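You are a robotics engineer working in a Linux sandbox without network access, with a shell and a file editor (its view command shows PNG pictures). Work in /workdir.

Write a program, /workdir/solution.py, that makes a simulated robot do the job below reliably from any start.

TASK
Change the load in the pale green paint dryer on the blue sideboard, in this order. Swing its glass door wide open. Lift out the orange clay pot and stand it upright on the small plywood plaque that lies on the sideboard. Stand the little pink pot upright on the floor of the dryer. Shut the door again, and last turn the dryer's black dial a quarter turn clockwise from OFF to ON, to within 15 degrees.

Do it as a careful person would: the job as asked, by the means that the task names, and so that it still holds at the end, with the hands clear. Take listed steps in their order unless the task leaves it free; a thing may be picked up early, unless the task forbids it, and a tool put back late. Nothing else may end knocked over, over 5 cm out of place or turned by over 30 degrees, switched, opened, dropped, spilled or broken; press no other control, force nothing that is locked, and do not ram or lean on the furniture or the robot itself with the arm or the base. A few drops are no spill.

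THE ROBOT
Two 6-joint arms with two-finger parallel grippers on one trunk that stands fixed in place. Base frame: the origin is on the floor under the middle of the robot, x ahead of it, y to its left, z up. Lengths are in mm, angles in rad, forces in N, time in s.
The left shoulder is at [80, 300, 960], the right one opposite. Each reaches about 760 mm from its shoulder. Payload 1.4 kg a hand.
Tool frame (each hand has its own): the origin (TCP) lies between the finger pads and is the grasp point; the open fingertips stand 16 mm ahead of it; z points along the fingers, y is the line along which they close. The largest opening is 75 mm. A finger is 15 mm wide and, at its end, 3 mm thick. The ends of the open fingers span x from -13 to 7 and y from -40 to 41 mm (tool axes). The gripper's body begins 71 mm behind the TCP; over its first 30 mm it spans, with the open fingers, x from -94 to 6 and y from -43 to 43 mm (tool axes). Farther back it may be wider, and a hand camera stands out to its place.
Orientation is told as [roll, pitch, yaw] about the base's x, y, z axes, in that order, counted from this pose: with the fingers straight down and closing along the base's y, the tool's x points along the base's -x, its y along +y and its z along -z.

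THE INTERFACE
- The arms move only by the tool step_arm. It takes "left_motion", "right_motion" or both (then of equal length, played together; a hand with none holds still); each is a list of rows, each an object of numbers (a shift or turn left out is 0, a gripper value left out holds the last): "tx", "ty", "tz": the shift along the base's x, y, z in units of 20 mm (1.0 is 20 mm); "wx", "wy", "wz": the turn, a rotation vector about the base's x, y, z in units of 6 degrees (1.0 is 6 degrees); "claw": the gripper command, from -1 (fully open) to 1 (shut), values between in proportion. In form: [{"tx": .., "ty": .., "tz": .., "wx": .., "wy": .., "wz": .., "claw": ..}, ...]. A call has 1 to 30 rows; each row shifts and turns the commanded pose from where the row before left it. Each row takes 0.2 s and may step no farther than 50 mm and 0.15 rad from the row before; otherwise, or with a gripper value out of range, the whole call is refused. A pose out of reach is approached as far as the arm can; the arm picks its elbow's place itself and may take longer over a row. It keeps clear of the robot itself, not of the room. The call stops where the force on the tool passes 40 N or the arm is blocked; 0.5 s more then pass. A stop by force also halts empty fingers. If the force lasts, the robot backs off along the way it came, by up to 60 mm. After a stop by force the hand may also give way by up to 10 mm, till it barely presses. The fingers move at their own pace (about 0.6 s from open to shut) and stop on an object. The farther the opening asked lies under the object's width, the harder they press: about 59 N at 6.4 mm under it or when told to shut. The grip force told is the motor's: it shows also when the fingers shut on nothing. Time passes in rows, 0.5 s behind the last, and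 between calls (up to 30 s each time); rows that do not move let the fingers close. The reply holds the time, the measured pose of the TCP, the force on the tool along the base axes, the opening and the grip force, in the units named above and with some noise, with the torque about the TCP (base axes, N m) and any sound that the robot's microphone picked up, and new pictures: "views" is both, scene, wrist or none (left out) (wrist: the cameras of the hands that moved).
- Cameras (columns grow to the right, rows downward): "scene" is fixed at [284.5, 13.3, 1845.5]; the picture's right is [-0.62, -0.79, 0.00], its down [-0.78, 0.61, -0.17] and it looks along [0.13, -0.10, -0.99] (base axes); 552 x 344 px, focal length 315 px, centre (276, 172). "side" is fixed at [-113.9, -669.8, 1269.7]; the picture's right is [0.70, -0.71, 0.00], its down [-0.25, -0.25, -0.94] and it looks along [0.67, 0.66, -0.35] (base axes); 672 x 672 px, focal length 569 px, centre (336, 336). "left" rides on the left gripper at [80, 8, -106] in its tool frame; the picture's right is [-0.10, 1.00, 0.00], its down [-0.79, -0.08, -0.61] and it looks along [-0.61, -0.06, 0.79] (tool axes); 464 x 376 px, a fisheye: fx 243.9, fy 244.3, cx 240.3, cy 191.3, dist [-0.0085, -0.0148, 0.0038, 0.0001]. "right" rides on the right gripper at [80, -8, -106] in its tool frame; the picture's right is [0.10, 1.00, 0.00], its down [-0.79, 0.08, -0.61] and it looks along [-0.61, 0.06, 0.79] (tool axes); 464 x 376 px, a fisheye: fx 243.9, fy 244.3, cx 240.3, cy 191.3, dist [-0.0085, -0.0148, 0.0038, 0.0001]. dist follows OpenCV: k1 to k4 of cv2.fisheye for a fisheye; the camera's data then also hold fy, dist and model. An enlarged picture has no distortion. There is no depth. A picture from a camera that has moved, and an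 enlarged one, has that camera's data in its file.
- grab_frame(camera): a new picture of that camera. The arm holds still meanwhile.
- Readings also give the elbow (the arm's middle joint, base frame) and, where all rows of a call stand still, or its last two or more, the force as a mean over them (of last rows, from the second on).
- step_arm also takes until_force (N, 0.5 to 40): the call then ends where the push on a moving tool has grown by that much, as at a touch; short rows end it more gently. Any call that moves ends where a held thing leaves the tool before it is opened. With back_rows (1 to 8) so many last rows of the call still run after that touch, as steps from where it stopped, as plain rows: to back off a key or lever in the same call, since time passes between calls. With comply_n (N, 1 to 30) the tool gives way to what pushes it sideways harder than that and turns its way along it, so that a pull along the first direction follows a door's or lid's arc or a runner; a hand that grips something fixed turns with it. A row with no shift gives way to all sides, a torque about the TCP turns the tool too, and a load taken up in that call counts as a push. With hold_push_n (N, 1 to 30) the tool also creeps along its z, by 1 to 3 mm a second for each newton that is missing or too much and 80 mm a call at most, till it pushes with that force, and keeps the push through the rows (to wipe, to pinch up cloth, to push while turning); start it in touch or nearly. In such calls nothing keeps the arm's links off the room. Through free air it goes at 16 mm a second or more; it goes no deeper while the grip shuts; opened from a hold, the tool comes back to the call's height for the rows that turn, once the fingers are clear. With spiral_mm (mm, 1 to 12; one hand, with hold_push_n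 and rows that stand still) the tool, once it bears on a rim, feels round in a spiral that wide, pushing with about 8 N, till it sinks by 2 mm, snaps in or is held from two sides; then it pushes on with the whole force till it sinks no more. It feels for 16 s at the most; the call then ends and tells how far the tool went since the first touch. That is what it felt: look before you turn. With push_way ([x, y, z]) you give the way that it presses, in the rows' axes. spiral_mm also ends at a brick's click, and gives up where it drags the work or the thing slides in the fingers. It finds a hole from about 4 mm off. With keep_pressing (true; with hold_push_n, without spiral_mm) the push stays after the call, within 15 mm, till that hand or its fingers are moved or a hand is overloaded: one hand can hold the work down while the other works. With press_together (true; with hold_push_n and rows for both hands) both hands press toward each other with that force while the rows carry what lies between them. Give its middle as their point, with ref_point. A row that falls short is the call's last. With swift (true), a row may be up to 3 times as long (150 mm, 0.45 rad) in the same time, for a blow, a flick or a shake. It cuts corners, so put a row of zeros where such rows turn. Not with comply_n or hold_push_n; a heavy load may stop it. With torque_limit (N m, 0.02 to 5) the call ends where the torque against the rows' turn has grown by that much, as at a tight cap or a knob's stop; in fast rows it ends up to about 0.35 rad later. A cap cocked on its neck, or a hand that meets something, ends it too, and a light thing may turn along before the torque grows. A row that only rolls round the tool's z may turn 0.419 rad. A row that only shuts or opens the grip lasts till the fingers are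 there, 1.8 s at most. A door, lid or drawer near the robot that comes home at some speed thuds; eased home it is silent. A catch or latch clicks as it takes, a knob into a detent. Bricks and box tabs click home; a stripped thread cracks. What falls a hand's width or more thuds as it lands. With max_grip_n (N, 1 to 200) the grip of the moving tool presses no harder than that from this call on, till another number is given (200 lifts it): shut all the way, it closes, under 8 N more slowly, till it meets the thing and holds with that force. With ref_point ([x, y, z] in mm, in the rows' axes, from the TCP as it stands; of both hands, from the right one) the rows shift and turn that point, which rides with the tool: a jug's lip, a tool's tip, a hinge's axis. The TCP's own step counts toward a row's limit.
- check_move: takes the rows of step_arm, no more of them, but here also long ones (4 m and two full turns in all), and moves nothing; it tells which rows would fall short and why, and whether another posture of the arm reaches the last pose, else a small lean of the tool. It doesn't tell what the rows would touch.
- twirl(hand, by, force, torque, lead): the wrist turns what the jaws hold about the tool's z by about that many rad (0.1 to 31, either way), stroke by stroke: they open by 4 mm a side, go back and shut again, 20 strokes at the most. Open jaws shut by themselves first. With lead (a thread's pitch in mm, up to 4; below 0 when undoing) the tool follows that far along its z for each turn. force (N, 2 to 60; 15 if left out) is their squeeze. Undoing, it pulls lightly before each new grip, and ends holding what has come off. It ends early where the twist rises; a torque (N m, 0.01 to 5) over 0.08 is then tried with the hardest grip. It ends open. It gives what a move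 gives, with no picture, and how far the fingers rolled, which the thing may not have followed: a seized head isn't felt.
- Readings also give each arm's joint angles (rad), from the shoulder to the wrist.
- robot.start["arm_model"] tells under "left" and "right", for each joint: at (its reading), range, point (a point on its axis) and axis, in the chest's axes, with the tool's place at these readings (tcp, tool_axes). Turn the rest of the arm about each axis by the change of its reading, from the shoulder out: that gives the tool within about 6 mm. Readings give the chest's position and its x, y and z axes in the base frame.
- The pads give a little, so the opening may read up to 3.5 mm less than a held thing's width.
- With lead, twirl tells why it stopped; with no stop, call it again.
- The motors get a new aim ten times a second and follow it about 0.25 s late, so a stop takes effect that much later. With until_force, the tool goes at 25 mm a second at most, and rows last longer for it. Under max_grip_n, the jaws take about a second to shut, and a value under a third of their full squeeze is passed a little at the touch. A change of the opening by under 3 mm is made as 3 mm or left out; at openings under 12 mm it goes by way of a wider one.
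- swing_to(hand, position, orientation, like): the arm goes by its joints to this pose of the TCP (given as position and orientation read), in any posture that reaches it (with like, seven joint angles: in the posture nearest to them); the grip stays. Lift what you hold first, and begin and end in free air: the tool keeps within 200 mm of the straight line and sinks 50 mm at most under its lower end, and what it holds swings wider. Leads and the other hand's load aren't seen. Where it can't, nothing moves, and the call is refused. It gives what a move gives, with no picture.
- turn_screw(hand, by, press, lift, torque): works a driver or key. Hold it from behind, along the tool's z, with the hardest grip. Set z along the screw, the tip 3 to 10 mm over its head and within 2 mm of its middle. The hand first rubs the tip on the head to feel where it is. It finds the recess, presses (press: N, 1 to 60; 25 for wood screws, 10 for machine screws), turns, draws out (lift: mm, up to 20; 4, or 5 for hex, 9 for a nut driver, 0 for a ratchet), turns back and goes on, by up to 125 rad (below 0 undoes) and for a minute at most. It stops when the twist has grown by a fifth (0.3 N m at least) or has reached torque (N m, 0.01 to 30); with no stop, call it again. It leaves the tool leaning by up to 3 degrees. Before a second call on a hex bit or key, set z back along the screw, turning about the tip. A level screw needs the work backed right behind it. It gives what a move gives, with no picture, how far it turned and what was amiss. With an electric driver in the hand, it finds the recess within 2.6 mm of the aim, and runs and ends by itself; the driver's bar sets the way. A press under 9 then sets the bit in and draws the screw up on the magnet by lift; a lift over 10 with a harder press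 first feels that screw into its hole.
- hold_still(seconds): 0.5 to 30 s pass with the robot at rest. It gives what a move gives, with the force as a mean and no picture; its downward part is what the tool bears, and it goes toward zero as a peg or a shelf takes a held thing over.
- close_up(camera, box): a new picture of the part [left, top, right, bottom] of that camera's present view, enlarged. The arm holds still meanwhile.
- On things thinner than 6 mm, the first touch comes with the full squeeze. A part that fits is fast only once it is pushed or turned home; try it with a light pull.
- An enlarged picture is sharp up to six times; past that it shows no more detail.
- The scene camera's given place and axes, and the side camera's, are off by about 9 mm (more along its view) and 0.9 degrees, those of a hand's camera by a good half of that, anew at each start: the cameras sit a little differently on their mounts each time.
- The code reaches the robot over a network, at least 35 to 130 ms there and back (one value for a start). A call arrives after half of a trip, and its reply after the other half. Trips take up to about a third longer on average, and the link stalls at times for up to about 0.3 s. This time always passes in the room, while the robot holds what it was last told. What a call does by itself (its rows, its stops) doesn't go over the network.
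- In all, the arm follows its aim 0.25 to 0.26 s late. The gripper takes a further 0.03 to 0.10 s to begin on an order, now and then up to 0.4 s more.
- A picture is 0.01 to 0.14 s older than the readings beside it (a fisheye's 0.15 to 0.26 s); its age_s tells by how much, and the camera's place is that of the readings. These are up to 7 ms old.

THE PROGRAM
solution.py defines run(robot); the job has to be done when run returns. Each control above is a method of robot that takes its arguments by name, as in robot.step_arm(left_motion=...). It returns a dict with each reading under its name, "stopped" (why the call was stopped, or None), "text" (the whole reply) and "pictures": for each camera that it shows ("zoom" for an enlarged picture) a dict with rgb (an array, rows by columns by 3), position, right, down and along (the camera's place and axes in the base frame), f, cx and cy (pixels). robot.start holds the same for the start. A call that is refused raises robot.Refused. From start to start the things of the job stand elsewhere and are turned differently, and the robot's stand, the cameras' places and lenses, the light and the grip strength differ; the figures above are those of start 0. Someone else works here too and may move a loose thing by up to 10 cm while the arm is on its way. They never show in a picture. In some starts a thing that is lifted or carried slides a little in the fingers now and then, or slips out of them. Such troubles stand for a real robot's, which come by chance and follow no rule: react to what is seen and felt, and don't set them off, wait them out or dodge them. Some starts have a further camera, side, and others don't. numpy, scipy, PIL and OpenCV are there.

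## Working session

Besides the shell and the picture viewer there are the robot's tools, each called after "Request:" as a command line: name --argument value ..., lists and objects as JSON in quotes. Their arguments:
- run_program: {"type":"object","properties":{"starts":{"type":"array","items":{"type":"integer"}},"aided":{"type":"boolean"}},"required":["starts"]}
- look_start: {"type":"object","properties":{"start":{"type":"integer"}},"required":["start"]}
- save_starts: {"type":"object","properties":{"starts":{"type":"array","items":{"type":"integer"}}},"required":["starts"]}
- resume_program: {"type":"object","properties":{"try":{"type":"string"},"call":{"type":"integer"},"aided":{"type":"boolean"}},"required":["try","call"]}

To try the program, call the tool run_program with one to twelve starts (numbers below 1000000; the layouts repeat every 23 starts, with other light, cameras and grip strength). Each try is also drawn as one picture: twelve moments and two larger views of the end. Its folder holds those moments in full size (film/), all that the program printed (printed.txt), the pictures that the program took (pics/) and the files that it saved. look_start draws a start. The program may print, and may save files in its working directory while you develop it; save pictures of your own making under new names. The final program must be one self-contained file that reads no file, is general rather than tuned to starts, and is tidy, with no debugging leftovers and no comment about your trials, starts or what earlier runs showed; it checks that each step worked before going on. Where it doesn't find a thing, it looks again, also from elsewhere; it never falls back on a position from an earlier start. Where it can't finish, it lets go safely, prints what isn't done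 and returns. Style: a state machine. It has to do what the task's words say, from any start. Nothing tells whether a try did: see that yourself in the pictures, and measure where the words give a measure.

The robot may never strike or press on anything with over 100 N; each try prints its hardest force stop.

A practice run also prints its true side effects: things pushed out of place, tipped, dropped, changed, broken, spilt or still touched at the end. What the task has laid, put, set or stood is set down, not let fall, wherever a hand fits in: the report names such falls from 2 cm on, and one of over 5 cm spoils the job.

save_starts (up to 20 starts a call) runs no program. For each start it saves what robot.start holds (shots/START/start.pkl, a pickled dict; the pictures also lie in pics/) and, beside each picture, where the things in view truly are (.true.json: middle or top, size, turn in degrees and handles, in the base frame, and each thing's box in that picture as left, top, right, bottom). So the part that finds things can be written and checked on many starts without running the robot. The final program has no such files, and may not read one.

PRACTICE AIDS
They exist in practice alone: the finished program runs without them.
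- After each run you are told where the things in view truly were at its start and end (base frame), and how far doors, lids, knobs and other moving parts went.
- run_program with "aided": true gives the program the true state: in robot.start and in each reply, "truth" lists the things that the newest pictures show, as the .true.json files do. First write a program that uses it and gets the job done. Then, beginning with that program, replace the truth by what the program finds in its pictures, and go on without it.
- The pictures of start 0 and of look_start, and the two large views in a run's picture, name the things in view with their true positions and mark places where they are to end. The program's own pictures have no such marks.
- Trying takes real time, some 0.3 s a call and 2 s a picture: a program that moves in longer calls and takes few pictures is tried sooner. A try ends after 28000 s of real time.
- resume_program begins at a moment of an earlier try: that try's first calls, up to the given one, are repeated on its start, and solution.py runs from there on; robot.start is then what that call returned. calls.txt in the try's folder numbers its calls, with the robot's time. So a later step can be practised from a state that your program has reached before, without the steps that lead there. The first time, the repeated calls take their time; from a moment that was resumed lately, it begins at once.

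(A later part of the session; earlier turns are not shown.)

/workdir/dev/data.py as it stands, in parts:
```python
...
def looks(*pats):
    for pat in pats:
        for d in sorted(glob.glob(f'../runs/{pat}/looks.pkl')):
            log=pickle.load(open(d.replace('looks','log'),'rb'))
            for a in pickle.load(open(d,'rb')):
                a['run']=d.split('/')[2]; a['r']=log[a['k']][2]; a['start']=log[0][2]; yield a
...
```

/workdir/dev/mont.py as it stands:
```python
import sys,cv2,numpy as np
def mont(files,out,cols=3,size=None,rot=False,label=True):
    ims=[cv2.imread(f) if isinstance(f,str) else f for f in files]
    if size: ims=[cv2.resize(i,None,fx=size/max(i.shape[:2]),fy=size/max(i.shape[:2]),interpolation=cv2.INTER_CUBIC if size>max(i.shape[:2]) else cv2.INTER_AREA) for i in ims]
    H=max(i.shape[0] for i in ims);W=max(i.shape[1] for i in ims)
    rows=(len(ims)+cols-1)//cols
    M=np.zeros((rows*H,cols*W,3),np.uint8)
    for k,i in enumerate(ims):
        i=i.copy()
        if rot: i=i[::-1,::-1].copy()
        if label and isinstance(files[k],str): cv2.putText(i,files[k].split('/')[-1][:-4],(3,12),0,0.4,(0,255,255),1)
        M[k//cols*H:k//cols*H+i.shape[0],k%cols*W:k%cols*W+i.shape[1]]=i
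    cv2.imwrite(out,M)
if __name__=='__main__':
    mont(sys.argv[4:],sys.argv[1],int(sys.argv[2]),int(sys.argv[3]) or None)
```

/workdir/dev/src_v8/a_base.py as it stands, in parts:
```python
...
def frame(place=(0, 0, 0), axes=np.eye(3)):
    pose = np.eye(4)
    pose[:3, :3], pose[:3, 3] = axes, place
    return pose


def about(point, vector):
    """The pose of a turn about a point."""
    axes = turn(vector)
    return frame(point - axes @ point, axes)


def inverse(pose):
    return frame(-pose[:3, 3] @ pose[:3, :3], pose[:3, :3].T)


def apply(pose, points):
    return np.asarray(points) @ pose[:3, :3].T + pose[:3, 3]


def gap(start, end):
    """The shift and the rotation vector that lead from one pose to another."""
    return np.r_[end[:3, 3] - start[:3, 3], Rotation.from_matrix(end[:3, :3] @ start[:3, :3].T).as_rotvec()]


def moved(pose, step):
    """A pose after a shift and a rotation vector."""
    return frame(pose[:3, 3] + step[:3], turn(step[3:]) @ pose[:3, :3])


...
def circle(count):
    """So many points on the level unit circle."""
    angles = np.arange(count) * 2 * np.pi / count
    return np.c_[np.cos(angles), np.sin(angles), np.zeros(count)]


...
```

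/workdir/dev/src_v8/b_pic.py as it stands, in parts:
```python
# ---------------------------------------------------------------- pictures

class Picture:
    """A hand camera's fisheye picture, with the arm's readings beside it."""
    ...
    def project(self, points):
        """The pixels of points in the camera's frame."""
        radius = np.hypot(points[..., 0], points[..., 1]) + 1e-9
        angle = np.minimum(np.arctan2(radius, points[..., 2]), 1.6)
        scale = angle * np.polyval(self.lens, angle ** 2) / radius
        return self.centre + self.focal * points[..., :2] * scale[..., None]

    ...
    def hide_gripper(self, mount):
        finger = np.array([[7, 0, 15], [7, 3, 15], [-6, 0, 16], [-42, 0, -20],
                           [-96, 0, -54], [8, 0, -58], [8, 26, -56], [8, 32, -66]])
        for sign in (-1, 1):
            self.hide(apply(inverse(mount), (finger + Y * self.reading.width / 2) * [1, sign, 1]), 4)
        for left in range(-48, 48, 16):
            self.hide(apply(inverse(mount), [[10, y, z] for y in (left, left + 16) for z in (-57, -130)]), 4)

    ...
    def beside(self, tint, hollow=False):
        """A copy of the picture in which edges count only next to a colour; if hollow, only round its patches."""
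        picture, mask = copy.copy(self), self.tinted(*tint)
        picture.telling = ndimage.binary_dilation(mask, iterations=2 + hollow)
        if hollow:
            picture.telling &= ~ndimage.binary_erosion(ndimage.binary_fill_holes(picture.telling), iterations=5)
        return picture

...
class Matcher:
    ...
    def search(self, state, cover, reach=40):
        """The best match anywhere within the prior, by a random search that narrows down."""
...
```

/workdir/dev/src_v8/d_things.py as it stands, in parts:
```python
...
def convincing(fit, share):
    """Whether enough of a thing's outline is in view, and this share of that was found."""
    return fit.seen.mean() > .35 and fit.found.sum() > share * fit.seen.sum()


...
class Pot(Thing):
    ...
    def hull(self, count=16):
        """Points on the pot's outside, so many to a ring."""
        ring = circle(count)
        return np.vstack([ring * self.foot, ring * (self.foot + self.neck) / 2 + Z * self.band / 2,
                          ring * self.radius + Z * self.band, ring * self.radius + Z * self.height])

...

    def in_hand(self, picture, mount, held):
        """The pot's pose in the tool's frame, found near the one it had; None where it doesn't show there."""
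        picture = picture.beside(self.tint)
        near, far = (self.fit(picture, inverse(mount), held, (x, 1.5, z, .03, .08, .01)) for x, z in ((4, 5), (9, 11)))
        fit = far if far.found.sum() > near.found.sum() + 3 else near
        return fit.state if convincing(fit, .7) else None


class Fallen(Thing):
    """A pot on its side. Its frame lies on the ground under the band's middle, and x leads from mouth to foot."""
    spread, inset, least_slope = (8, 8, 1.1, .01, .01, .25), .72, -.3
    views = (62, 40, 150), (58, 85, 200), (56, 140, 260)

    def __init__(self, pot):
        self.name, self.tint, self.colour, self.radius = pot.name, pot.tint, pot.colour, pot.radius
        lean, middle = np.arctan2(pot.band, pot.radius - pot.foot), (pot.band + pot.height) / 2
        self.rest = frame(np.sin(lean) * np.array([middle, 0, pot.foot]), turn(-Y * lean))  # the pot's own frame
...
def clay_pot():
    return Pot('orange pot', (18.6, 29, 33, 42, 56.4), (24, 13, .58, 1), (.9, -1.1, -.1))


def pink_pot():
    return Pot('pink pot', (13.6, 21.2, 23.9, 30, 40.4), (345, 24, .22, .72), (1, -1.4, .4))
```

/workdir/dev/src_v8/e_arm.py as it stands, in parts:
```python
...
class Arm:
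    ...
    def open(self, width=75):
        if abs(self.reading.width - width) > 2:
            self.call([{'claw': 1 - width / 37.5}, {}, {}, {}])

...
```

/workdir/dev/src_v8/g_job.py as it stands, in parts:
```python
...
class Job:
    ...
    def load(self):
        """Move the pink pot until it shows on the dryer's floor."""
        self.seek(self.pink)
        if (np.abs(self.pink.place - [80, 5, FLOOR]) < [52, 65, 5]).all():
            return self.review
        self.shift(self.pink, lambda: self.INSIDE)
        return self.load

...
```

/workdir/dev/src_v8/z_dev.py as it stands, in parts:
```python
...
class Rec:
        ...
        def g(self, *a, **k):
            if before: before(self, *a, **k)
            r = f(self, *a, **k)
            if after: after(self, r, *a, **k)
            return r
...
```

```bash
cd /workdir; cat runs/035_start159/pics/089_right.json; echo; grep -n "held\|sight\|miss\|look\|peek\|let_go" runs/036_start159/notes.txt | awk -F'[][ ]' '$2>=48 && $2<=66' | cut -d: -f2- | cut -c1-190; cat dev/probe.py | head -30
```

```text
{"position": [469.5, -367.0, 845.8], "right": [0.1509, 0.9872, -0.0523], "down": [0.064, 0.043, 0.997], "along": [0.9865, -0.1539, -0.0566], "f": 243.9, "cx": 240.3, "cy": 191.3, "fy": 244.3, "dist": [-0.0085, -0.0148, 0.0038, 0.0001], "model": "fisheye", "age_s": 0.157}
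[48 116s] look right 115 168 [-99.4 -42.4  38.3] w 75.1 F [-4.5 -1.9  0.4] door 105.1 104.5
[48 116s]    sight orange pot  [-60.6 -19.   -0.1] true [-59. -19.   0.] err [-1.6 -0.  -0.1]
[49 118s]       miss [ 1.  -1.4 -0.3]
[51 122s]       miss [0.5 0.5 5.3]
[52 123s]       miss [1.7 1.1 4.5]
[53 124s]       miss [2.1 1.3 4.5]
[54 126s]       miss [0.9 0.2 1.6]
[55 126s] look right 98 120 [-62.9 -17.4  31.5] w 63.8 F [ 2.7  2.4 -2.1] door 105.1 104.5
[55 126s]    held [22.1 -0.2 17.3] at [-62.6 -17.5   3.5] lean [-1.2 -0.6] true [-62. -17.   3.] 1
[55 126s]    sight pink pot  None true [ -78. -168.    0.] err None
[56 131s]       miss [ 0.1 -1.4 -3.1]
[57 132s] look right 165 197 [ -78.6 -142.9   86.7] w 63.8 F [ 4.6  2.6 -1.3] door 105.2 104.5
[57 132s]    held [21.7 -0.4 16.9] at [ -78.9 -143.3   59.2] lean [-1.  -0.6] true [ -78. -142.   58.] 2
[57 132s]    sight pink pot  [ -76.9 -168.1   -1.1] true [ -78. -168.    0.] err [ 1.1 -0.1 -1.1]
[58 137s]       miss [ 0.5  0.1 -0.4]
[59 138s] look right 126 149 [ -60.6 -297.9   41.4] w 63.8 F [ 3.2  0.5 -1.8] door 105.2 104.5
[59 138s]    held [21.5  0.5 17.3] at [ -60.8 -297.3   13.8] lean [-1.  -0.4] true [ -61. -298.   12.] 2
[59 138s]    sight pink pot  [ -77.2 -167.5   -1.1] true [ -78. -168.    0.] err [ 0.8  0.5 -1.1]
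[60 142s]       miss [ 3.  -1.2  2.7]
[61 142s] look right 92 106 [ -48.5 -439.2   43.5] w 63.8 F [-5.4  2.1  0. ] door 105.2 104.5
[61 142s]    held [21.3  0.5 17.5] at [ -49.1 -438.3   16. ] lean [ 0.8 -0.5] true [ -48. -438.   12.] 4
[61 142s]    sight plaque  [ -38.7 -499.7    7.4] true [ -37.3 -500.1    6. ] err [-1.4  0.4  1.4]
[62 145s]       miss [ 1.1 -0.2  2.9]
[63 146s] look right 60 79 [ -39.7 -500.1   42.5] w 63.8 F [-4.1  1.1  0.3] door 105.2 104.5
[63 146s]    held [21.5  0.7 18. ] at [ -39.8 -499.4   14.5] lean [ 1.4 -0.3] true [ -39. -499.   11.] 3
[63 146s]    sight plaque  [ -38.1 -500.3    7. ] true [ -37.3 -500.1    6. ] err [-0.8 -0.2  1. ]
[63 146s] let_go [ -39.8 -499.4   14.5] [-4.1  1.1  0.3]
[64 148s]       miss [-1.6  0.4 -3.1]

import pickle
np.set_printoptions(precision=1, suppress=True, linewidth=190)
def run(robot):
    j = Job(robot); j.survey()
    while j.done < 1: j.open_door()
    for _ in range(4):
        if j.done < 2: j.unload()
    out = []
    L, R = j.left, j.right
    def look(arm):
        j.belief.loosen(Belief.SITE, np.array([2, 2, .3, .008]))
        r = arm.call([{}], views='both'); p = Picture(r, arm.side); n = j.belief.observe(p, j.bodies())
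        T = {t['name']: t for t in r['truth']}
        return n, np.r_[T['dryer door']['pivot'], T['dryer dial']['pivot'] if 'dryer dial' in T else [np.nan] * 3]
    for arm, place, yaw, pitch, way, w in PROBES(L, R):
        P = aim(place, yaw, pitch)
        try:
            j.travel(arm, backed(P, place[0] + 60, 40), w); look(arm)
            arm.reach(backed(P, place[0] - 20), by=[backed(P, place[0] + 20, 12)]); look(arm)
            arm.reach(P); n, t0 = look(arm); arm.reach(P); rows = []
            try:
                for k in range(1, 16):
                    goal = shifted(P, way * 3 * k); arm.follow([goal]); n, t = look(arm)
                    rows.append((n, arm.pose, goal, arm.reading.force, t - t0, arm.reading.width))
                    if np.nanmax(np.abs(t - t0)) > 1.5 or (goal - arm.pose)[:3, 3] @ way > 10: break
            except Trouble as e:
                n, t = look(arm); rows.append((n, arm.pose, goal, arm.reading.force, t - t0, arm.reading.width)); print(str(e)[:120])
            out.append((arm.side, place, yaw, pitch, way, rows)); pickle.dump(out, open('probe.pkl', 'wb'))
            print(place, yaw, pitch, way, len(rows), rows[-1][1][:3, 3], rows[-1][2][:3, 3], rows[-1][4])
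```

```bash
cd /workdir; cat > dev/t54.py <<'EOF'
import glob,re,numpy as np,sys
lo=int(sys.argv[1]); rows=[]
for f in sorted(glob.glob('../runs/*/notes.txt')):
    run=f.split('/')[2]
    if int(run[:3])<lo: continue
    look=None
    for l in open(f):
        if ' look ' in l: look=l.split()[3:6]
        m=re.search(r'\[(\d+) .*held \[(.*?)\] at \[(.*?)\] lean \[(.*?)\] true \[(.*?)\] (\S+)',l)
        if m:
            at,tr=np.array(m[3].split(),float),np.array(m[5].split(),float)
            rows.append((run,int(m[1]),*at,*tr,look[1],look[2]))
A=np.array([r[2:8] for r in rows]); ok=np.abs(A[:,:2]-A[:,3:5]).max(1)<15
for a,b in ((-150,200),(-250,-150),(-350,-250),(-420,-350),(-480,-420),(-700,-480)):
    s=ok&(A[:,1]>a)&(A[:,1]<=b); e=A[s,2]-A[s,5]
    print(a,b,s.sum(),'err mean %.1f sd %.1f max %.1f min %.1f'%(e.mean(),e.std(),e.max(),e.min()),'believed z pct',np.percentile(A[s,2],[0,5,50,95]).round(1),'true',np.percentile(A[s,5],[0,5,50,95]).round(1))
e=A[:,2]-A[:,5]
for k in np.argsort(-e*ok)[:14]: print(rows[k])
EOF
cd dev; python t54.py 14; ls ../runs | cut -c1-3 | uniq -c | tr '\n' ' '
```

```text
-150 200 1050 err mean 1.5 sd 4.9 max 33.7 min -7.2 believed z pct [-0.5  1.8  9.5 31.8] true [-4.  0.  8. 31.]
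-250 -150 126 err mean 1.0 sd 1.2 max 6.7 min -1.0 believed z pct [ 0.9  2.8 12.9 52.3] true [-1.  2. 12. 52.]
-350 -250 116 err mean 1.8 sd 3.2 max 33.2 min -0.9 believed z pct [ 1.9  3.6 13.8 54.3] true [ 1.  3. 12. 52.]
-420 -350 73 err mean 1.6 sd 1.0 max 4.1 min -0.9 believed z pct [ 4.4 10.4 16.5 37.2] true [ 3.   8.  15.  35.4]
-480 -420 60 err mean 1.8 sd 1.2 max 4.6 min -0.5 believed z pct [ 5.1 10.  16.  33.4] true [ 5.   9.  15.  30.2]
-700 -480 28 err mean 1.8 sd 1.1 max 3.8 min -0.2 believed z pct [ 9.2 13.8 15.7 17.9] true [ 9. 11. 14. 17.]
('014_start7', 69, np.float64(-64.7), np.float64(-115.5), np.float64(31.7), np.float64(-63.0), np.float64(-118.0), np.float64(-2.0), '131', '158')
('014_start7', 67, np.float64(-81.1), np.float64(-258.5), np.float64(49.2), np.float64(-79.0), np.float64(-262.0), np.float64(16.0), '158', '218')
('014_start7', 77, np.float64(-42.8), np.float64(-7.2), np.float64(31.5), np.float64(-42.0), np.float64(-10.0), np.float64(-1.0), '118', '149')
('014_start7', 73, np.float64(-38.6), np.float64(-15.7), np.float64(31.4), np.float64(-38.0), np.float64(-18.0), np.float64(-1.0), '114', '152')
('014_start7', 75, np.float64(-40.2), np.float64(-9.3), np.float64(31.4), np.float64(-40.0), np.float64(-12.0), np.float64(-1.0), '120', '153')
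('014_start7', 79, np.float64(-45.7), np.float64(-8.9), np.float64(31.3), np.float64(-45.0), np.float64(-11.0), np.float64(-1.0), '120', '152')
('014_start7', 71, np.float64(-52.7), np.float64(-54.4), np.float64(31.2), np.float64(-52.0), np.float64(-57.0), np.float64(-1.0), '129', '153')
('014_start7', 81, np.float64(-40.1), np.float64(-5.1), np.float64(31.0), np.float64(-39.0), np.float64(-8.0), np.float64(-1.0), '118', '154')
('014_start7', 83, np.float64(-39.8), np.float64(-7.3), np.float64(30.8), np.float64(-39.0), np.float64(-10.0), np.float64(-1.0), '121', '153')
('014_start7', 85, np.float64(-37.6), np.float64(-10.2), np.float64(30.6), np.float64(-37.0), np.float64(-13.0), np.float64(-1.0), '117', '154')
('014_start7', 89, np.float64(-38.3), np.float64(-9.0), np.float64(30.6), np.float64(-38.0), np.float64(-12.0), np.float64(-1.0), '126', '159')
('014_start7', 105, np.float64(-37.9), np.float64(-10.7), np.float64(30.4), np.float64(-37.0), np.float64(-13.0), np.float64(-1.0), '123', '156')
('014_start7', 103, np.float64(-38.1), np.float64(-10.4), np.float64(30.4), np.float64(-37.0), np.float64(-13.0), np.float64(-1.0), '124', '158')
('014_start7', 115, np.float64(-39.3), np.float64(-10.7), np.float64(30.4), np.float64(-39.0), np.float64(-13.0), np.float64(-1.0), '124', '158')
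      1 003       1 004       3 005      12 006       1 007       1 008       2 009       3 010       6 011      12 012       1 013      12 014       1 015       1 016       1 017       6 018       6 019       8 020       6 021      12 022      12 023      12 024       1 025       1 026       8 027       4 028       6 029      12 030       3 031       3 032      12 033      12 034      12 035       1 036 
```

```bash
cd /workdir; cat src/[a-y]_*.py > solution.py; cat >> solution.py <<'EOF'

def run(robot):
    s = robot.start
    print(s['right_position'], s['right_orientation'], s['right_grip_width'], s['right_joint angles'], s['right_contact_force'])
    for t in s.get('truth', []):
        if 'clay' in t['name'] or 'plaque' in t['name']: print(t['name'], t['centre'], t['foot_top_z'], t.get('tilt'))
EOF
```

```text
(no output)
```

Request:
resume_program --try "035_start159" --call 69 --aided true

```text
start 159: the program ran to its end; ended at 151 s after 0 calls; force stops 0; side effects: spare pot is still touched; picture: runs/037_start159/film.png
truly, at the start (base frame, mm): dryer door middle [632.0, 54.0, 906.0], turned to 0.0 degrees (shut 0.0, open 110.0); spare clay pot middle [690.0, 50.0, 848.0], turned 90.0 degrees; spare plaque middle [605.0, -452.0, 803.0], turned -39.0 degrees; painted mini pot middle [562.0, -118.0, 820.0], turned -20.0 degrees; paint dryer top [710.0, 55.0, 820.0], turned 90.0 degrees; dryer dial middle [631.0, -80.0, 880.0], turned to 0.0 degrees (shut 0.0, open 90.0)
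truly, at the end (base frame, mm): dryer door middle [530.0, 189.0, 906.0], turned to 104.4 degrees (shut 0.0, open 110.0); spare clay pot middle [609.0, -390.0, 833.0], turned 37.0 degrees; spare plaque middle [605.0, -452.0, 803.0], turned -39.0 degrees; painted mini pot middle [562.0, -118.0, 820.0], turned -20.0 degrees; paint dryer top [710.0, 55.0, 820.0], turned 90.0 degrees; dryer dial middle [631.0, -80.0, 880.0], turned to 0.0 degrees (shut 0.0, open 90.0); lamp tray middle [727.0, -380.0, 821.0], slid to 0.0 (shut 0.0, open 115.0); lamp start key middle [730.0, -430.0, 902.0], slid to -0.0 (shut 0.0, open 3.0); UV resin lamp middle [760.0, -380.0, 850.0], turned -90.0 degrees; top sideboard drawer middle [698.0, -500.0, 628.0], slid to 0.0 (shut 0.0, open 348.0); kitchen scale middle [670.0, -670.0, 809.0], turned -90.0 degrees; kitchen scale tare button middle [584.0, -725.0, 819.0], slid to -0.0 (shut 0.0, open 2.0); UV resin lamp cord middle [931.0, -431.0, 826.0]; paint dryer middle [725.0, 24.0, 902.0], turned -90.0 degrees; UV resin lamp plug middle [985.0, -460.0, 940.0], turned -90.0 degrees; dial middle [900.0, -680.0, 848.0], turned to 0.0 degrees (shut 0.0, open 355.0)
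truly, parts that move: dryer door turns from 0 (shut) to 110 (open) degrees: 0 at the start, 0 to 104.4 on the way, 104.4 at the end; dryer dial turns from 0 (shut) to 90 (open) degrees: 0 at the start, 0 to 0 on the way, 0 at the end; lamp start key slides from 0 (shut) to 3 (open) mm: -0 at the start, -0 to -0 on the way, -0 at the end; lamp tray slides from 0 (shut) to 115 (open) mm: 0 at the start, 0 to 0 on the way, 0 at the end; dryer fan turns from 0 (shut) to 360 (open) degrees: 0 at the start, 0 to 0 on the way, 0 at the end; left sideboard door turns from 0 (shut) to 108 (open) degrees: 0 at the start, 0 to 0 on the way, 0 at the end; top sideboard drawer slides from 0 (shut) to 348 (open) mm: 0 at the start, 0 to 0 on the way, 0 at the end; kitchen scale tare button slides from 0 (shut) to 2 (open) mm: -0 at the start, -0 to -0 on the way, -0 at the end
[598.8, -387.2, 834.9] [0.035, -0.855, -0.243] 63.2 [-0.155, 0.672, 0.0, 1.733, -0.119, 1.602, 0.058] [-4.6, 1.3, 0.8]
spare clay pot [609.0, -390.0, 833.0] [788.0, 878.0] 24
spare plaque [605.0, -452.0, 803.0] [800.0, 806.0] 0
```

```bash
cd /workdir/dev; cat > t55.py <<'EOF'
import sys,pickle,glob,cv2,numpy as np
sys.path.insert(0,'..')
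exec(''.join(open(f).read() for f in sorted(glob.glob('../src/[a-y]_*.py'))))
from mont import mont
np.set_printoptions(precision=1,suppress=True,linewidth=170)
log=pickle.load(open('../runs/036_start159/log.pkl','rb')); looks=pickle.load(open('../runs/036_start159/looks.pkl','rb'))
L=[l for l in looks if l['k']==55][0]; reply=log[55][2]; M=L['M']; pot=clay_pot(); held=L['held']; held0=held.copy(); ims=[]
for k in (70,73,81,84,86,89,91,93,96,98,100,103,105,126,128):
    r=dict(reply); r['pictures']={'right':dict(reply['pictures']['right'],rgb=cv2.imread(f'../runs/035_start159/pics/{k:03d}_right.png')[...,::-1])}
    p=Picture(r,'right'); p.hide_gripper(M); im=p.rgb[...,::-1].astype(np.uint8).copy(); im=cv2.resize(im,None,fx=2,fy=2,interpolation=cv2.INTER_CUBIC)
    if k>80:
        if k==126: held=held0
        h=pot.in_hand(p,M,held)
        if h is not None: held=moved(held,gap(held,h)*[1,1,1,0,1,0])
        print(k,h is not None,gap(held0,held)*[1,1,1,57.3,57.3,57.3])
        for q in p.project(apply(inverse(M)@held,pot.hull(40))): cv2.circle(im,tuple((q*2).astype(int)),1,(0,255,0),-1)
    im=im[110:430,330:630][::-1,::-1].copy(); cv2.putText(im,str(k),(3,14),0,.5,(0,255,255),1); ims.append(im)
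mont(ims[:8],'v.png',4)
EOF
python t55.py
```

```text
81 True [-1.   2.  -2.  -0.  -1.6  0. ]
84 False [-1.   2.  -2.  -0.  -1.6  0. ]
86 False [-1.   2.  -2.  -0.  -1.6  0. ]
89 False [-1.   2.  -2.  -0.  -1.6  0. ]
91 False [-1.   2.  -2.  -0.  -1.6  0. ]
93 False [-1.   2.  -2.  -0.  -1.6  0. ]
96 False [-1.   2.  -2.  -0.  -1.6  0. ]
98 False [-1.   2.  -2.  -0.  -1.6  0. ]
100 False [-1.   2.  -2.  -0.  -1.6  0. ]
103 False [-1.   2.  -2.  -0.  -1.6  0. ]
105 False [-1.   2.  -2.  -0.  -1.6  0. ]
126 True [ 0.8  0.8 -0.9 -0.  -1.1  0. ]
128 True [-1.3  1.   8.9 -0.  -4.7  0. ]
```

View /workdir/dev/v.png

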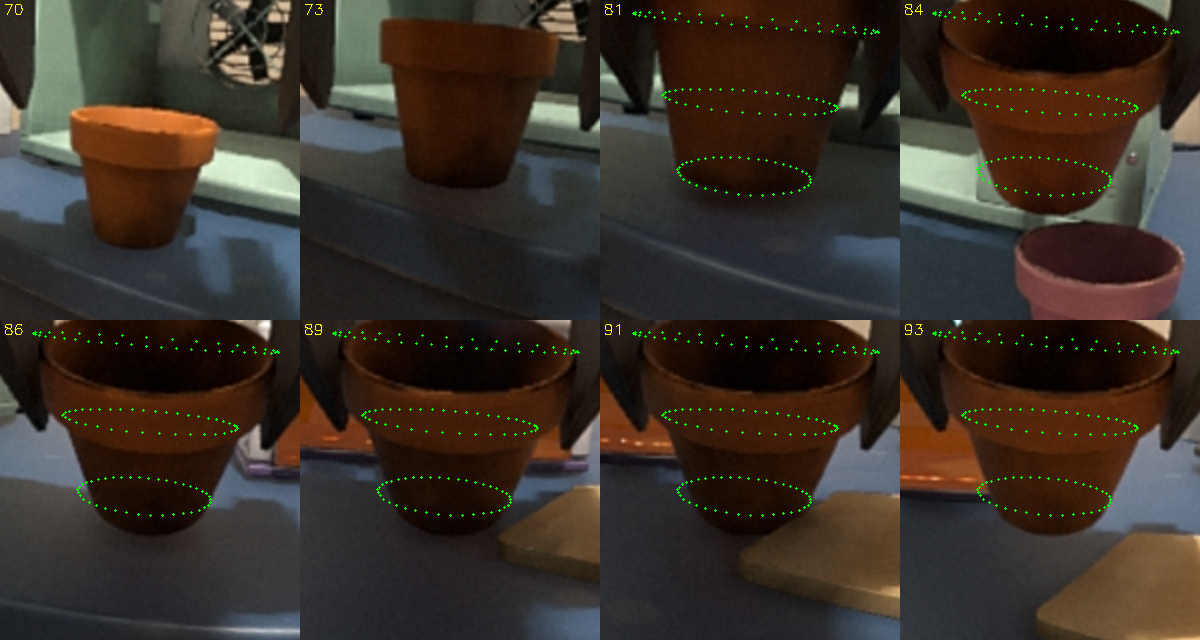

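```bash
cd /workdir/dev; cat > t56.py <<'EOF'
# collect all in-hand looks of the aided runs -> ih2.pkl
import sys,pickle,glob,cv2,numpy as np,os
out=[]
for f in sorted(glob.glob('../runs/*/looks.pkl')):
    run=f.split('/')[2]
    if int(run[:3])<18: continue
    try: log=pickle.load(open(f.replace('looks','log'),'rb')); looks=pickle.load(open(f,'rb'))
    except Exception as e: print(run,e); continue
    for L in looks:
        if L.get('held') is None: continue
        r=log[L['k']][2]; P=(L['tool']@L['held'])[:3,3]; T=L['T']; best=None
        for n in ('spare clay pot','painted mini pot'):
            if n in T:
                c=np.array(T[n]['centre'])-L['O']; d=np.linalg.norm(c[:2]-P[:2])
                if best is None or d<best[0]: best=(d,n,c,T[n].get('tilt'))
        fresh=any(t['name']==best[1] for t in r.get('truth',[]))
        out.append(dict(run=run,k=L['k'],side=L['side'],reply={k:v for k,v in r.items() if k not in('truth','text')},M=L['M'],tool=L['tool'],held=L['held'],name=best[1],centre=best[2],tilt=best[3],fresh=fresh))
pickle.dump(out,open('ih2.pkl','wb')); print(len(out))
EOF
python t56.py; cat > t57.py <<'EOF'
import sys,pickle,glob,cv2,numpy as np,time
from multiprocessing import Pool
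exec(''.join(open(f).read() for f in sorted(glob.glob('../src/[a-y]_*.py'))))
np.set_printoptions(precision=1,suppress=True,linewidth=170); cv2.setNumThreads(1)
D=pickle.load(open('ih2.pkl','rb'))
def one(i):
    d=D[i]; p=Picture(d['reply'],d['side']); p.hide_gripper(d['M']); pot=clay_pot() if 'clay' in d['name'] else pink_pot()
    t=time.time(); h=pot.in_hand(p,d['M'],d['held']); t=time.time()-t
    H=d['held'] if h is None else moved(d['held'],gap(d['held'],h)*[1,1,1,0,1,0]); P=d['tool']@H
    return h is not None, apply(P,Z*pot.height/2)-d['centre'], np.degrees(np.arccos(P[2,2])), p.reading.width, t
if __name__=='__main__':
    R=Pool().map(one,range(len(D)),8); print(len(R),'none',sum(not r[0] for r in R),'time',np.mean([r[4] for r in R]),max(r[4] for r in R))
    E=np.array([r[1] for r in R if r[0]]); print('err',E.mean(0),E.std(0))
    for d,r in zip(D,R):
        if not r[0] or np.abs(r[1]).max()>6 or abs(r[2]-(d['tilt'] or 0))>7 or (d['tilt'] or 0)>9: print(d['run'],d['k'],d['name'][6:11],r[0],r[1],'tilt %.0f true'%r[2],d['tilt'],'w',r[3])
EOF
nproc; OMP_NUM_THREADS=1 python t57.py | tail -60
```

```text
767
2
019_start4 82 clay  False [ 1.9 -1.5 -1.1] tilt 0 true 2 w 63.2
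020_start10 75 clay  False [ 1.1 -0.8  0. ] tilt 0 true 4 w 62.3
020_start3 48 clay  True [7.8 0.4 1. ] tilt 0 true 1 w 63.1
020_start3 52 clay  False [-3.3  1.4  1.5] tilt 2 true 1 w 63.1
020_start3 54 clay  False [-4.1  1.2  1.8] tilt 1 true 1 w 63.1
020_start6 95 clay  False [ 1.4 -1.8  0.7] tilt 0 true 0 w 63.4
020_start7 94 clay  False [-2.3 -0.6  1.3] tilt 1 true 1 w 61.1
020_start9 46 clay  True [-7.6 -7.6 -0.4] tilt 3 true 0 w 63.6
020_start9 48 clay  True [-11.4  -6.9  -0.6] tilt 1 true 2 w 63.6
020_start9 50 clay  True [-12.4  -5.3   0.8] tilt 0 true 0 w 63.6
020_start9 52 clay  True [-13.2  -6.    0.5] tilt 2 true 0 w 63.6
020_start9 67 clay  True [-13.2  -5.7   0.3] tilt 1 true 1 w 62.4
020_start9 69 clay  True [-11.9  -5.4  -0.3] tilt 1 true 2 w 62.4
020_start9 71 clay  True [-12.3  -5.6  -0.5] tilt 1 true 1 w 62.4
020_start9 73 clay  True [-13.1  -5.5   1. ] tilt 0 true 0 w 62.4
020_start9 75 clay  True [-13.4  -6.8   1.4] tilt 0 true 1 w 62.4
021_start0 104 clay  False [ 2.2 -1.8  0.8] tilt 0 true 2 w 63.5
022_start26 43 clay  False [ 3.3 -0.6  0.7] tilt 1 true 2 w 63.0
022_start26 45 clay  False [ 3.3 -0.5  1.1] tilt 1 true 2 w 63.0
022_start27 44 clay  False [-0.4  0.6  0.9] tilt 1 true 2 w 63.6
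022_start27 46 clay  False [-1.4  1.   0.8] tilt 1 true 1 w 63.6
022_start27 48 clay  False [-2.3  0.7 -0.3] tilt 0 true 1 w 63.6
022_start32 42 clay  False [-2.7  2.2  0.5] tilt 0 true 0 w 62.6
022_start33 85 d min False [ 1.   0.2 -0.1] tilt 0 true 3 w 44.8
022_start34 43 clay  False [-3.4  1.3  1.1] tilt 1 true 2 w 63.6
022_start34 45 clay  False [-3.5  2.7  1.6] tilt 0 true 1 w 63.6
022_start34 75 clay  False [-1.7 -0.7  2.5] tilt 0 true 2 w 63.6
022_start35 46 clay  False [-0.8  0.5  0.5] tilt 0 true 0 w 63.2
023_start38 46 clay  False [ 0.1 -0.7  1.7] tilt 0 true 1 w 62.8
023_start40 46 clay  False [-2.1  3.   1.4] tilt 1 true 1 w 62.7
023_start40 66 d min True [3.8 4.4 0.2] tilt 7 true 15 w 44.7
023_start40 67 d min True [2.8 4.1 0.6] tilt 9 true 15 w 44.7
023_start43 46 clay  False [ 0.7 -1.5  0.8] tilt 0 true 0 w 63.7
023_start43 61 d min True [ 6.8 -0.5 -0.9] tilt 2 true 4 w 44.5
023_start45 49 clay  False [0.3 0.1 0.4] tilt 1 true 2 w 62.0
023_start45 51 clay  False [-0.3 -1.1  1.3] tilt 0 true 1 w 62.0
027_start3 47 clay  True [-6.1  3.6 -0.2] tilt 3 true 1 w 63.8
027_start4 42 clay  True [6.1 1.3 2. ] tilt 2 true 1 w 63.7
027_start4 44 clay  False [ 5.8 -0.5  1.4] tilt 1 true 2 w 63.7
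027_start4 46 clay  False [ 4.2 -0.6  0.7] tilt 1 true 2 w 63.7
027_start4 48 clay  False [ 4.4 -0.2  1.5] tilt 2 true 2 w 63.7
027_start4 50 clay  False [ 4.6 -1.   0.8] tilt 0 true 3 w 63.7
028_start0 41 clay  False [10.5  7.4 41.3] tilt 2 true 73 w 0.0
028_start10 42 clay  False [21.8  1.7 32.5] tilt 4 true 72 w 0.0
028_start13 44 clay  False [10.6 -2.4 18.1] tilt 0 true 72 w 57.9
028_start9 42 clay  False [ 6.7  3.3 19.8] tilt 0 true 73 w 49.8
028_start9 55 clay  False [-2.7 -1.   1.2] tilt 71 true 73 w 63.6
028_start9 67 clay  False [-1.2 -1.2  1.4] tilt 71 true 73 w 63.3
028_start9 79 clay  False [-0.3  0.4  0.3] tilt 71 true 73 w 63.3
029_start0 41 clay  False [20.7  4.  34.2] tilt 1 true 72 w 0.0
029_start10 45 clay  False [16.9 -2.2 38. ] tilt 1 true 72 w 0.0
029_start4 43 clay  False [ 2.  -0.2  1.8] tilt 1 true 3 w 63.4
029_start4 45 clay  False [1.2 0.4 1.7] tilt 1 true 3 w 63.4
029_start4 75 d min False [40.  -5.1 12.3] tilt 1 true 180 w 0.0
029_start5 94 d min False [ 8.8  1.5 34.1] tilt 1 true 71 w 0.0
029_start7 43 clay  False [14.7  0.9 32.4] tilt 1 true 72 w 0.0
029_start9 43 clay  False [13.6  1.6 27. ] tilt 2 true 73 w 0.0
031_start112 67 clay  False [ 0.9 -0.3  0.6] tilt 3 true 4 w 64.3
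031_start20 46 clay  False [1.  0.1 0.7] tilt 0 true 1 w 63.6
031_start43 38 clay  False [-1.3 -0.   0.3] tilt 3 true 2 w 63.7
```

```bash
cd /workdir; python - <<'EOF'
s=open('src/d_things.py').read()
old=s[s.index("    def in_hand(self"):s.index("class Fallen")]
new='''    def in_hand(self, picture, mount, held):
        """The pot's pose in the tool's frame, as it was or slid and swung between the fingers; None if it is unseen."""
        picture, view = picture.beside(self.tint), inverse(mount)
        swings = [held @ frame(-8 * Z) @ about(Z * self.band, Y * np.radians(angle)) for angle in (-32, -16, 16, 32)]
        best, most = None, 0
        for pose, slide, handicap in [(held, 4, 0), (held, 9, 3)] + [(pose, 7, 5) for pose in swings]:
            fit = self.fit(picture, view, pose, (slide, 1.5, 1.2 * slide, .03, .08, .01))
            if convincing(fit, .7) and fit.found.sum() - handicap > most:
                best, most = fit.state, fit.found.sum() - handicap
        return best


'''
open('src/d_things.py','w').write(s.replace(old,new))
EOF
cd dev; sed -i 's/im=im\[110:430,330:630\]/im=im[110:510,330:630]/; s/mont(ims\[:8\]/mont(ims[2:10]/' t55.py; python t55.py; time OMP_NUM_THREADS=1 python t57.py > o1.txt; head -2 o1.txt; grep -c False o1.txt; grep True o1.txt
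```

```text
81 True [-1.   1.9 -2.1 -0.  -1.8  0. ]
84 True [-10.8   1.6  24.6  -0.  -27.2   0. ]
86 True [ -9.9   1.3  23.1  -0.  -24.9   0. ]
89 False [ -9.9   1.3  23.1  -0.  -24.9   0. ]
91 True [ -9.4   1.1  22.6  -0.  -24.4   0. ]
93 True [ -9.8   1.1  22.8  -0.  -23.7   0. ]
96 True [ -9.4   1.2  22.3  -0.  -23.8   0. ]
98 True [ -9.9   1.1  22.9  -0.  -24.5   0. ]
100 True [ -9.8   1.2  22.9  -0.  -24.4   0. ]
103 True [-10.5   1.3  23.9  -0.  -25.8   0. ]
105 True [-10.    1.6  23.6  -0.  -25.6   0. ]
126 True [ 0.8  0.8 -0.9 -0.  -1.2  0. ]
128 True [ -4.7   1.5  13.9  -0.  -12.7   0. ]
767 none 42 time 0.17446121025582803 0.20229625701904297
err [0.7 0.1 0.2] [2.5 1.3 0.8]
42
019_start4 82 clay  True [ 6.9 -2.2 -0.6] tilt 18 true 2 w 63.2
020_start3 48 clay  True [8.1 0.4 1. ] tilt 0 true 1 w 63.1
020_start3 52 clay  True [-2.   2.3 -5.6] tilt 13 true 1 w 63.1
020_start9 46 clay  True [-7.7 -7.8 -0.4] tilt 2 true 0 w 63.6
020_start9 48 clay  True [-11.9  -6.5  -0.9] tilt 2 true 2 w 63.6
020_start9 50 clay  True [-12.2  -5.3   0.9] tilt 0 true 0 w 63.6
020_start9 52 clay  True [-13.3  -6.    0.5] tilt 2 true 0 w 63.6
020_start9 67 clay  True [-13.2  -5.7   0.3] tilt 1 true 1 w 62.4
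020_start9 69 clay  True [-11.9  -5.4  -0.3] tilt 1 true 2 w 62.4
020_start9 71 clay  True [-12.3  -5.6  -0.5] tilt 1 true 1 w 62.4
020_start9 73 clay  True [-13.   -5.5   1. ] tilt 0 true 0 w 62.4
020_start9 75 clay  True [-13.5  -6.8   1.4] tilt 0 true 1 w 62.4
021_start8 40 clay  True [0.1 0.1 0.2] tilt 25 true 8 w 64.4
022_start30 66 d min True [ 7.2  2.9 -1.1] tilt 10 true 1 w 45.3
022_start33 83 d min True [ 6.8  1.7 -1.3] tilt 9 true 2 w 44.8
022_start33 85 d min True [ 9.9  3.2 -0.6] tilt 12 true 3 w 44.8
022_start34 118 d min True [ 8.4 -0.7 -0.9] tilt 14 true 2 w 44.7
022_start35 38 clay  True [ 3.  -0.7  0.2] tilt 16 true 1 w 63.8
022_start35 46 clay  True [ 5.   1.6 -1.3] tilt 19 true 0 w 63.2
023_start37 136 d min True [ 9.9 -1.  -0.5] tilt 10 true 1 w 45.6
023_start38 46 clay  True [-4.2 -2.2  2.8] tilt 12 true 1 w 62.8
023_start40 46 clay  True [-10.7   3.2   2.5] tilt 36 true 1 w 62.7
023_start40 66 d min True [3.8 4.4 0.2] tilt 7 true 15 w 44.7
023_start40 67 d min True [2.8 4.  0.7] tilt 10 true 15 w 44.7
023_start42 74 d min True [ 6.8  1.7 -2.2] tilt 14 true 3 w 45.6
023_start43 61 d min True [ 6.5 -0.4 -0.8] tilt 1 true 4 w 44.5
023_start45 93 d min True [ 5.2 -1.1 -0.5] tilt 12 true 1 w 44.8
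023_start46 72 d min True [ 4.8  0.2 -1.1] tilt 9 true 1 w 44.6
023_start46 76 d min True [ 7.6  0.8 -1.2] tilt 13 true 2 w 44.6
025_start107 70 d min True [7.3 0.6 0.6] tilt 9 true 1 w 44.4
025_start107 72 d min True [ 8.2 -0.5  0.5] tilt 10 true 1 w 44.4
027_start3 47 clay  True [-6.1  3.6 -0.2] tilt 3 true 1 w 63.8
027_start4 42 clay  True [6.  1.4 1.9] tilt 2 true 1 w 63.7
028_start13 118 d min True [ 5.3 -2.  -1.4] tilt 10 true 1 w 45.1
029_start0 99 d min True [ 7.3 -0.1 -0.3] tilt 11 true 1 w 44.8
029_start0 101 d min True [ 7.5  0.6 -0.7] tilt 10 true 1 w 44.8
029_start0 109 d min True [ 7.8 -0.2 -0.2] tilt 12 true 2 w 44.8
029_start7 102 d min True [ 7.8  2.  -0.5] tilt 11 true 1 w 44.6
real	1m10.591s
user	2m4.893s
sys	0m13.836s
```

View /workdir/dev/v.png

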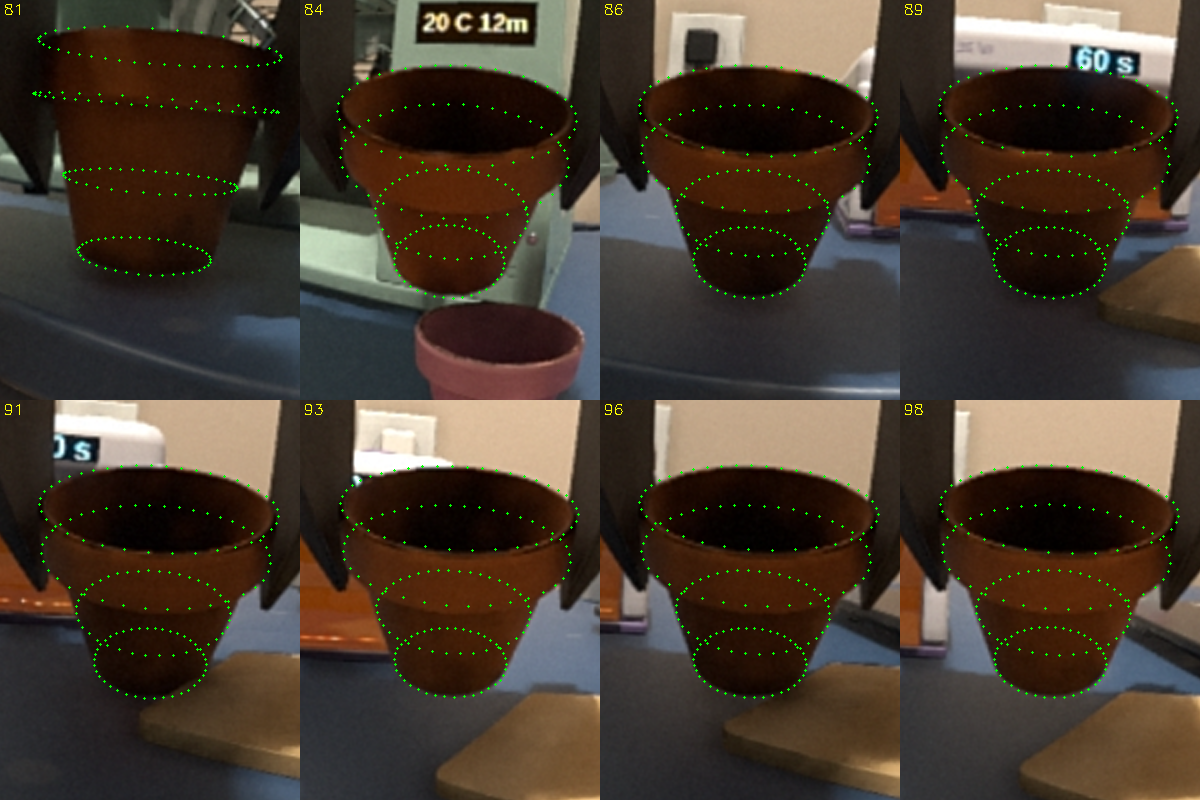

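```bash
cd /workdir/dev; cat > t58.py <<'EOF'
import sys,pickle,glob,cv2,numpy as np,time
from multiprocessing import Pool
exec(''.join(open(f).read() for f in sorted(glob.glob('../src/[a-y]_*.py'))))
np.set_printoptions(precision=1,suppress=True,linewidth=170); cv2.setNumThreads(1)
D=[d for d in pickle.load(open('ih2.pkl','rb')) if (d['tilt'] or 0)<40]
b=[d for d in D if d['run']=='036_start159' and d['k']==55][0]
for k in (84,86,89,91,93,96,98,100,103,105,128):
    r=dict(b['reply']); r['pictures']={'right':dict(r['pictures']['right'],rgb=cv2.imread(f'../runs/035_start159/pics/{k:03d}_right.png')[...,::-1])}
    D.append(dict(b,reply=r,run='swung',k=k,tilt=24))
def one(i):
    d=D[i]; p=Picture(d['reply'],d['side']); p.hide_gripper(d['M']); pot=clay_pot() if 'clay' in d['name'] else pink_pot(); held=d['held']
    p=p.beside(pot.tint); view=inverse(d['M']); out=[]
    swings=[held @ frame(-8 * Z) @ about(Z * pot.band, Y * np.radians(a)) for a in (-32,-16,16,32)]
    for pose,s in [(held,4),(held,9)]+[(q,7) for q in swings]:
        f=pot.fit(p,view,pose,(s,1.5,1.2*s,.03,.08,.01)); g=gap(held,f.state)
        out.append((f.found.sum(),f.seen.sum(),len(f.seen),np.degrees(g[4]),(inverse(held)@f.state)[2,3],apply(inverse(held)@f.state,Z*pot.band)[2]-pot.band))
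    return d['run'],d['k'],d['name'][6:10],d['tilt'],np.array(out)
if __name__=='__main__': pickle.dump(Pool().map(one,range(len(D)),8),open('o3.pkl','wb'))
EOF
OMP_NUM_THREADS=1 python t58.py; cat > t59.py <<'EOF'
import pickle,numpy as np
R=pickle.load(open('o3.pkl','rb'))
for run,k,n,t,o in R:
    base=o[:2,0].max(); j=2+o[2:,0].argmax(); s=o[j]
    if run=='swung' or (s[0]>base+4 and s[0]>.7*s[1] and abs(s[3])>9): print(run,k,n,t,'base %d/%d (%.0f)'%(base,o[0,1],o[o[:2,0].argmax(),3]),'swing %d/%d/%d %.2f ang %.0f sink %.0f'%(s[0],s[1],s[2],s[0]/s[1],s[3],s[5]))
EOF
python t59.py
```

```text
021_start8 40 clay 8 base 36/44 (-6) swing 41/46/56 0.89 ang -27 sink -7
022_start30 66 d mi 1 base 27/33 (-0) swing 34/36/50 0.94 ang 11 sink -1
022_start33 83 d mi 2 base 28/33 (0) swing 34/36/50 0.94 ang 9 sink -1
022_start33 85 d mi 3 base 28/32 (-4) swing 34/37/50 0.92 ang 12 sink -1
022_start33 87 d mi 4 base 27/32 (-4) swing 32/37/50 0.86 ang 11 sink 2
022_start34 118 d mi 2 base 25/31 (-1) swing 31/35/50 0.89 ang 14 sink -1
022_start35 38 clay 1 base 28/31 (-0) swing 33/33/58 1.00 ang 16 sink -1
023_start40 46 clay 1 base 20/31 (2) swing 27/35/54 0.77 ang -37 sink -2
023_start42 74 d mi 3 base 29/33 (0) swing 35/36/50 0.97 ang 14 sink -3
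023_start45 93 d mi 1 base 26/32 (-1) swing 32/34/50 0.94 ang 12 sink -1
023_start46 76 d mi 2 base 28/32 (-1) swing 33/35/50 0.94 ang 12 sink -1
025_start107 72 d mi 1 base 27/30 (-2) swing 32/35/50 0.91 ang 10 sink 1
028_start13 118 d mi 1 base 26/33 (1) swing 32/35/50 0.91 ang 11 sink -1
029_start0 101 d mi 1 base 27/32 (-2) swing 33/35/50 0.94 ang 9 sink -0
029_start0 109 d mi 2 base 25/31 (0) swing 32/33/50 0.97 ang 11 sink -0
029_start10 100 d mi 1 base 30/33 (-0) swing 35/35/50 1.00 ang 10 sink -1
swung 84 clay 24 base 17/40 (-2) swing 44/45/54 0.98 ang -27 sink -11
swung 86 clay 24 base 20/42 (-3) swing 40/45/54 0.89 ang -26 sink -11
swung 89 clay 24 base 18/42 (-2) swing 32/44/54 0.73 ang -26 sink -11
swung 91 clay 24 base 22/43 (-1) swing 37/45/54 0.82 ang -27 sink -11
swung 93 clay 24 base 13/41 (0) swing 38/44/54 0.86 ang -26 sink -11
swung 96 clay 24 base 18/41 (-3) swing 41/44/54 0.93 ang -26 sink -10
swung 98 clay 24 base 15/40 (-1) swing 44/44/54 1.00 ang -26 sink -10
swung 100 clay 24 base 14/41 (-4) swing 43/44/54 0.98 ang -26 sink -10
swung 103 clay 24 base 15/41 (-0) swing 44/44/54 1.00 ang -27 sink -11
swung 105 clay 24 base 22/41 (-1) swing 44/44/54 1.00 ang -27 sink -11
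swung 128 clay 24 base 36/43 (-2) swing 44/47/56 0.94 ang -12 sink -6
```

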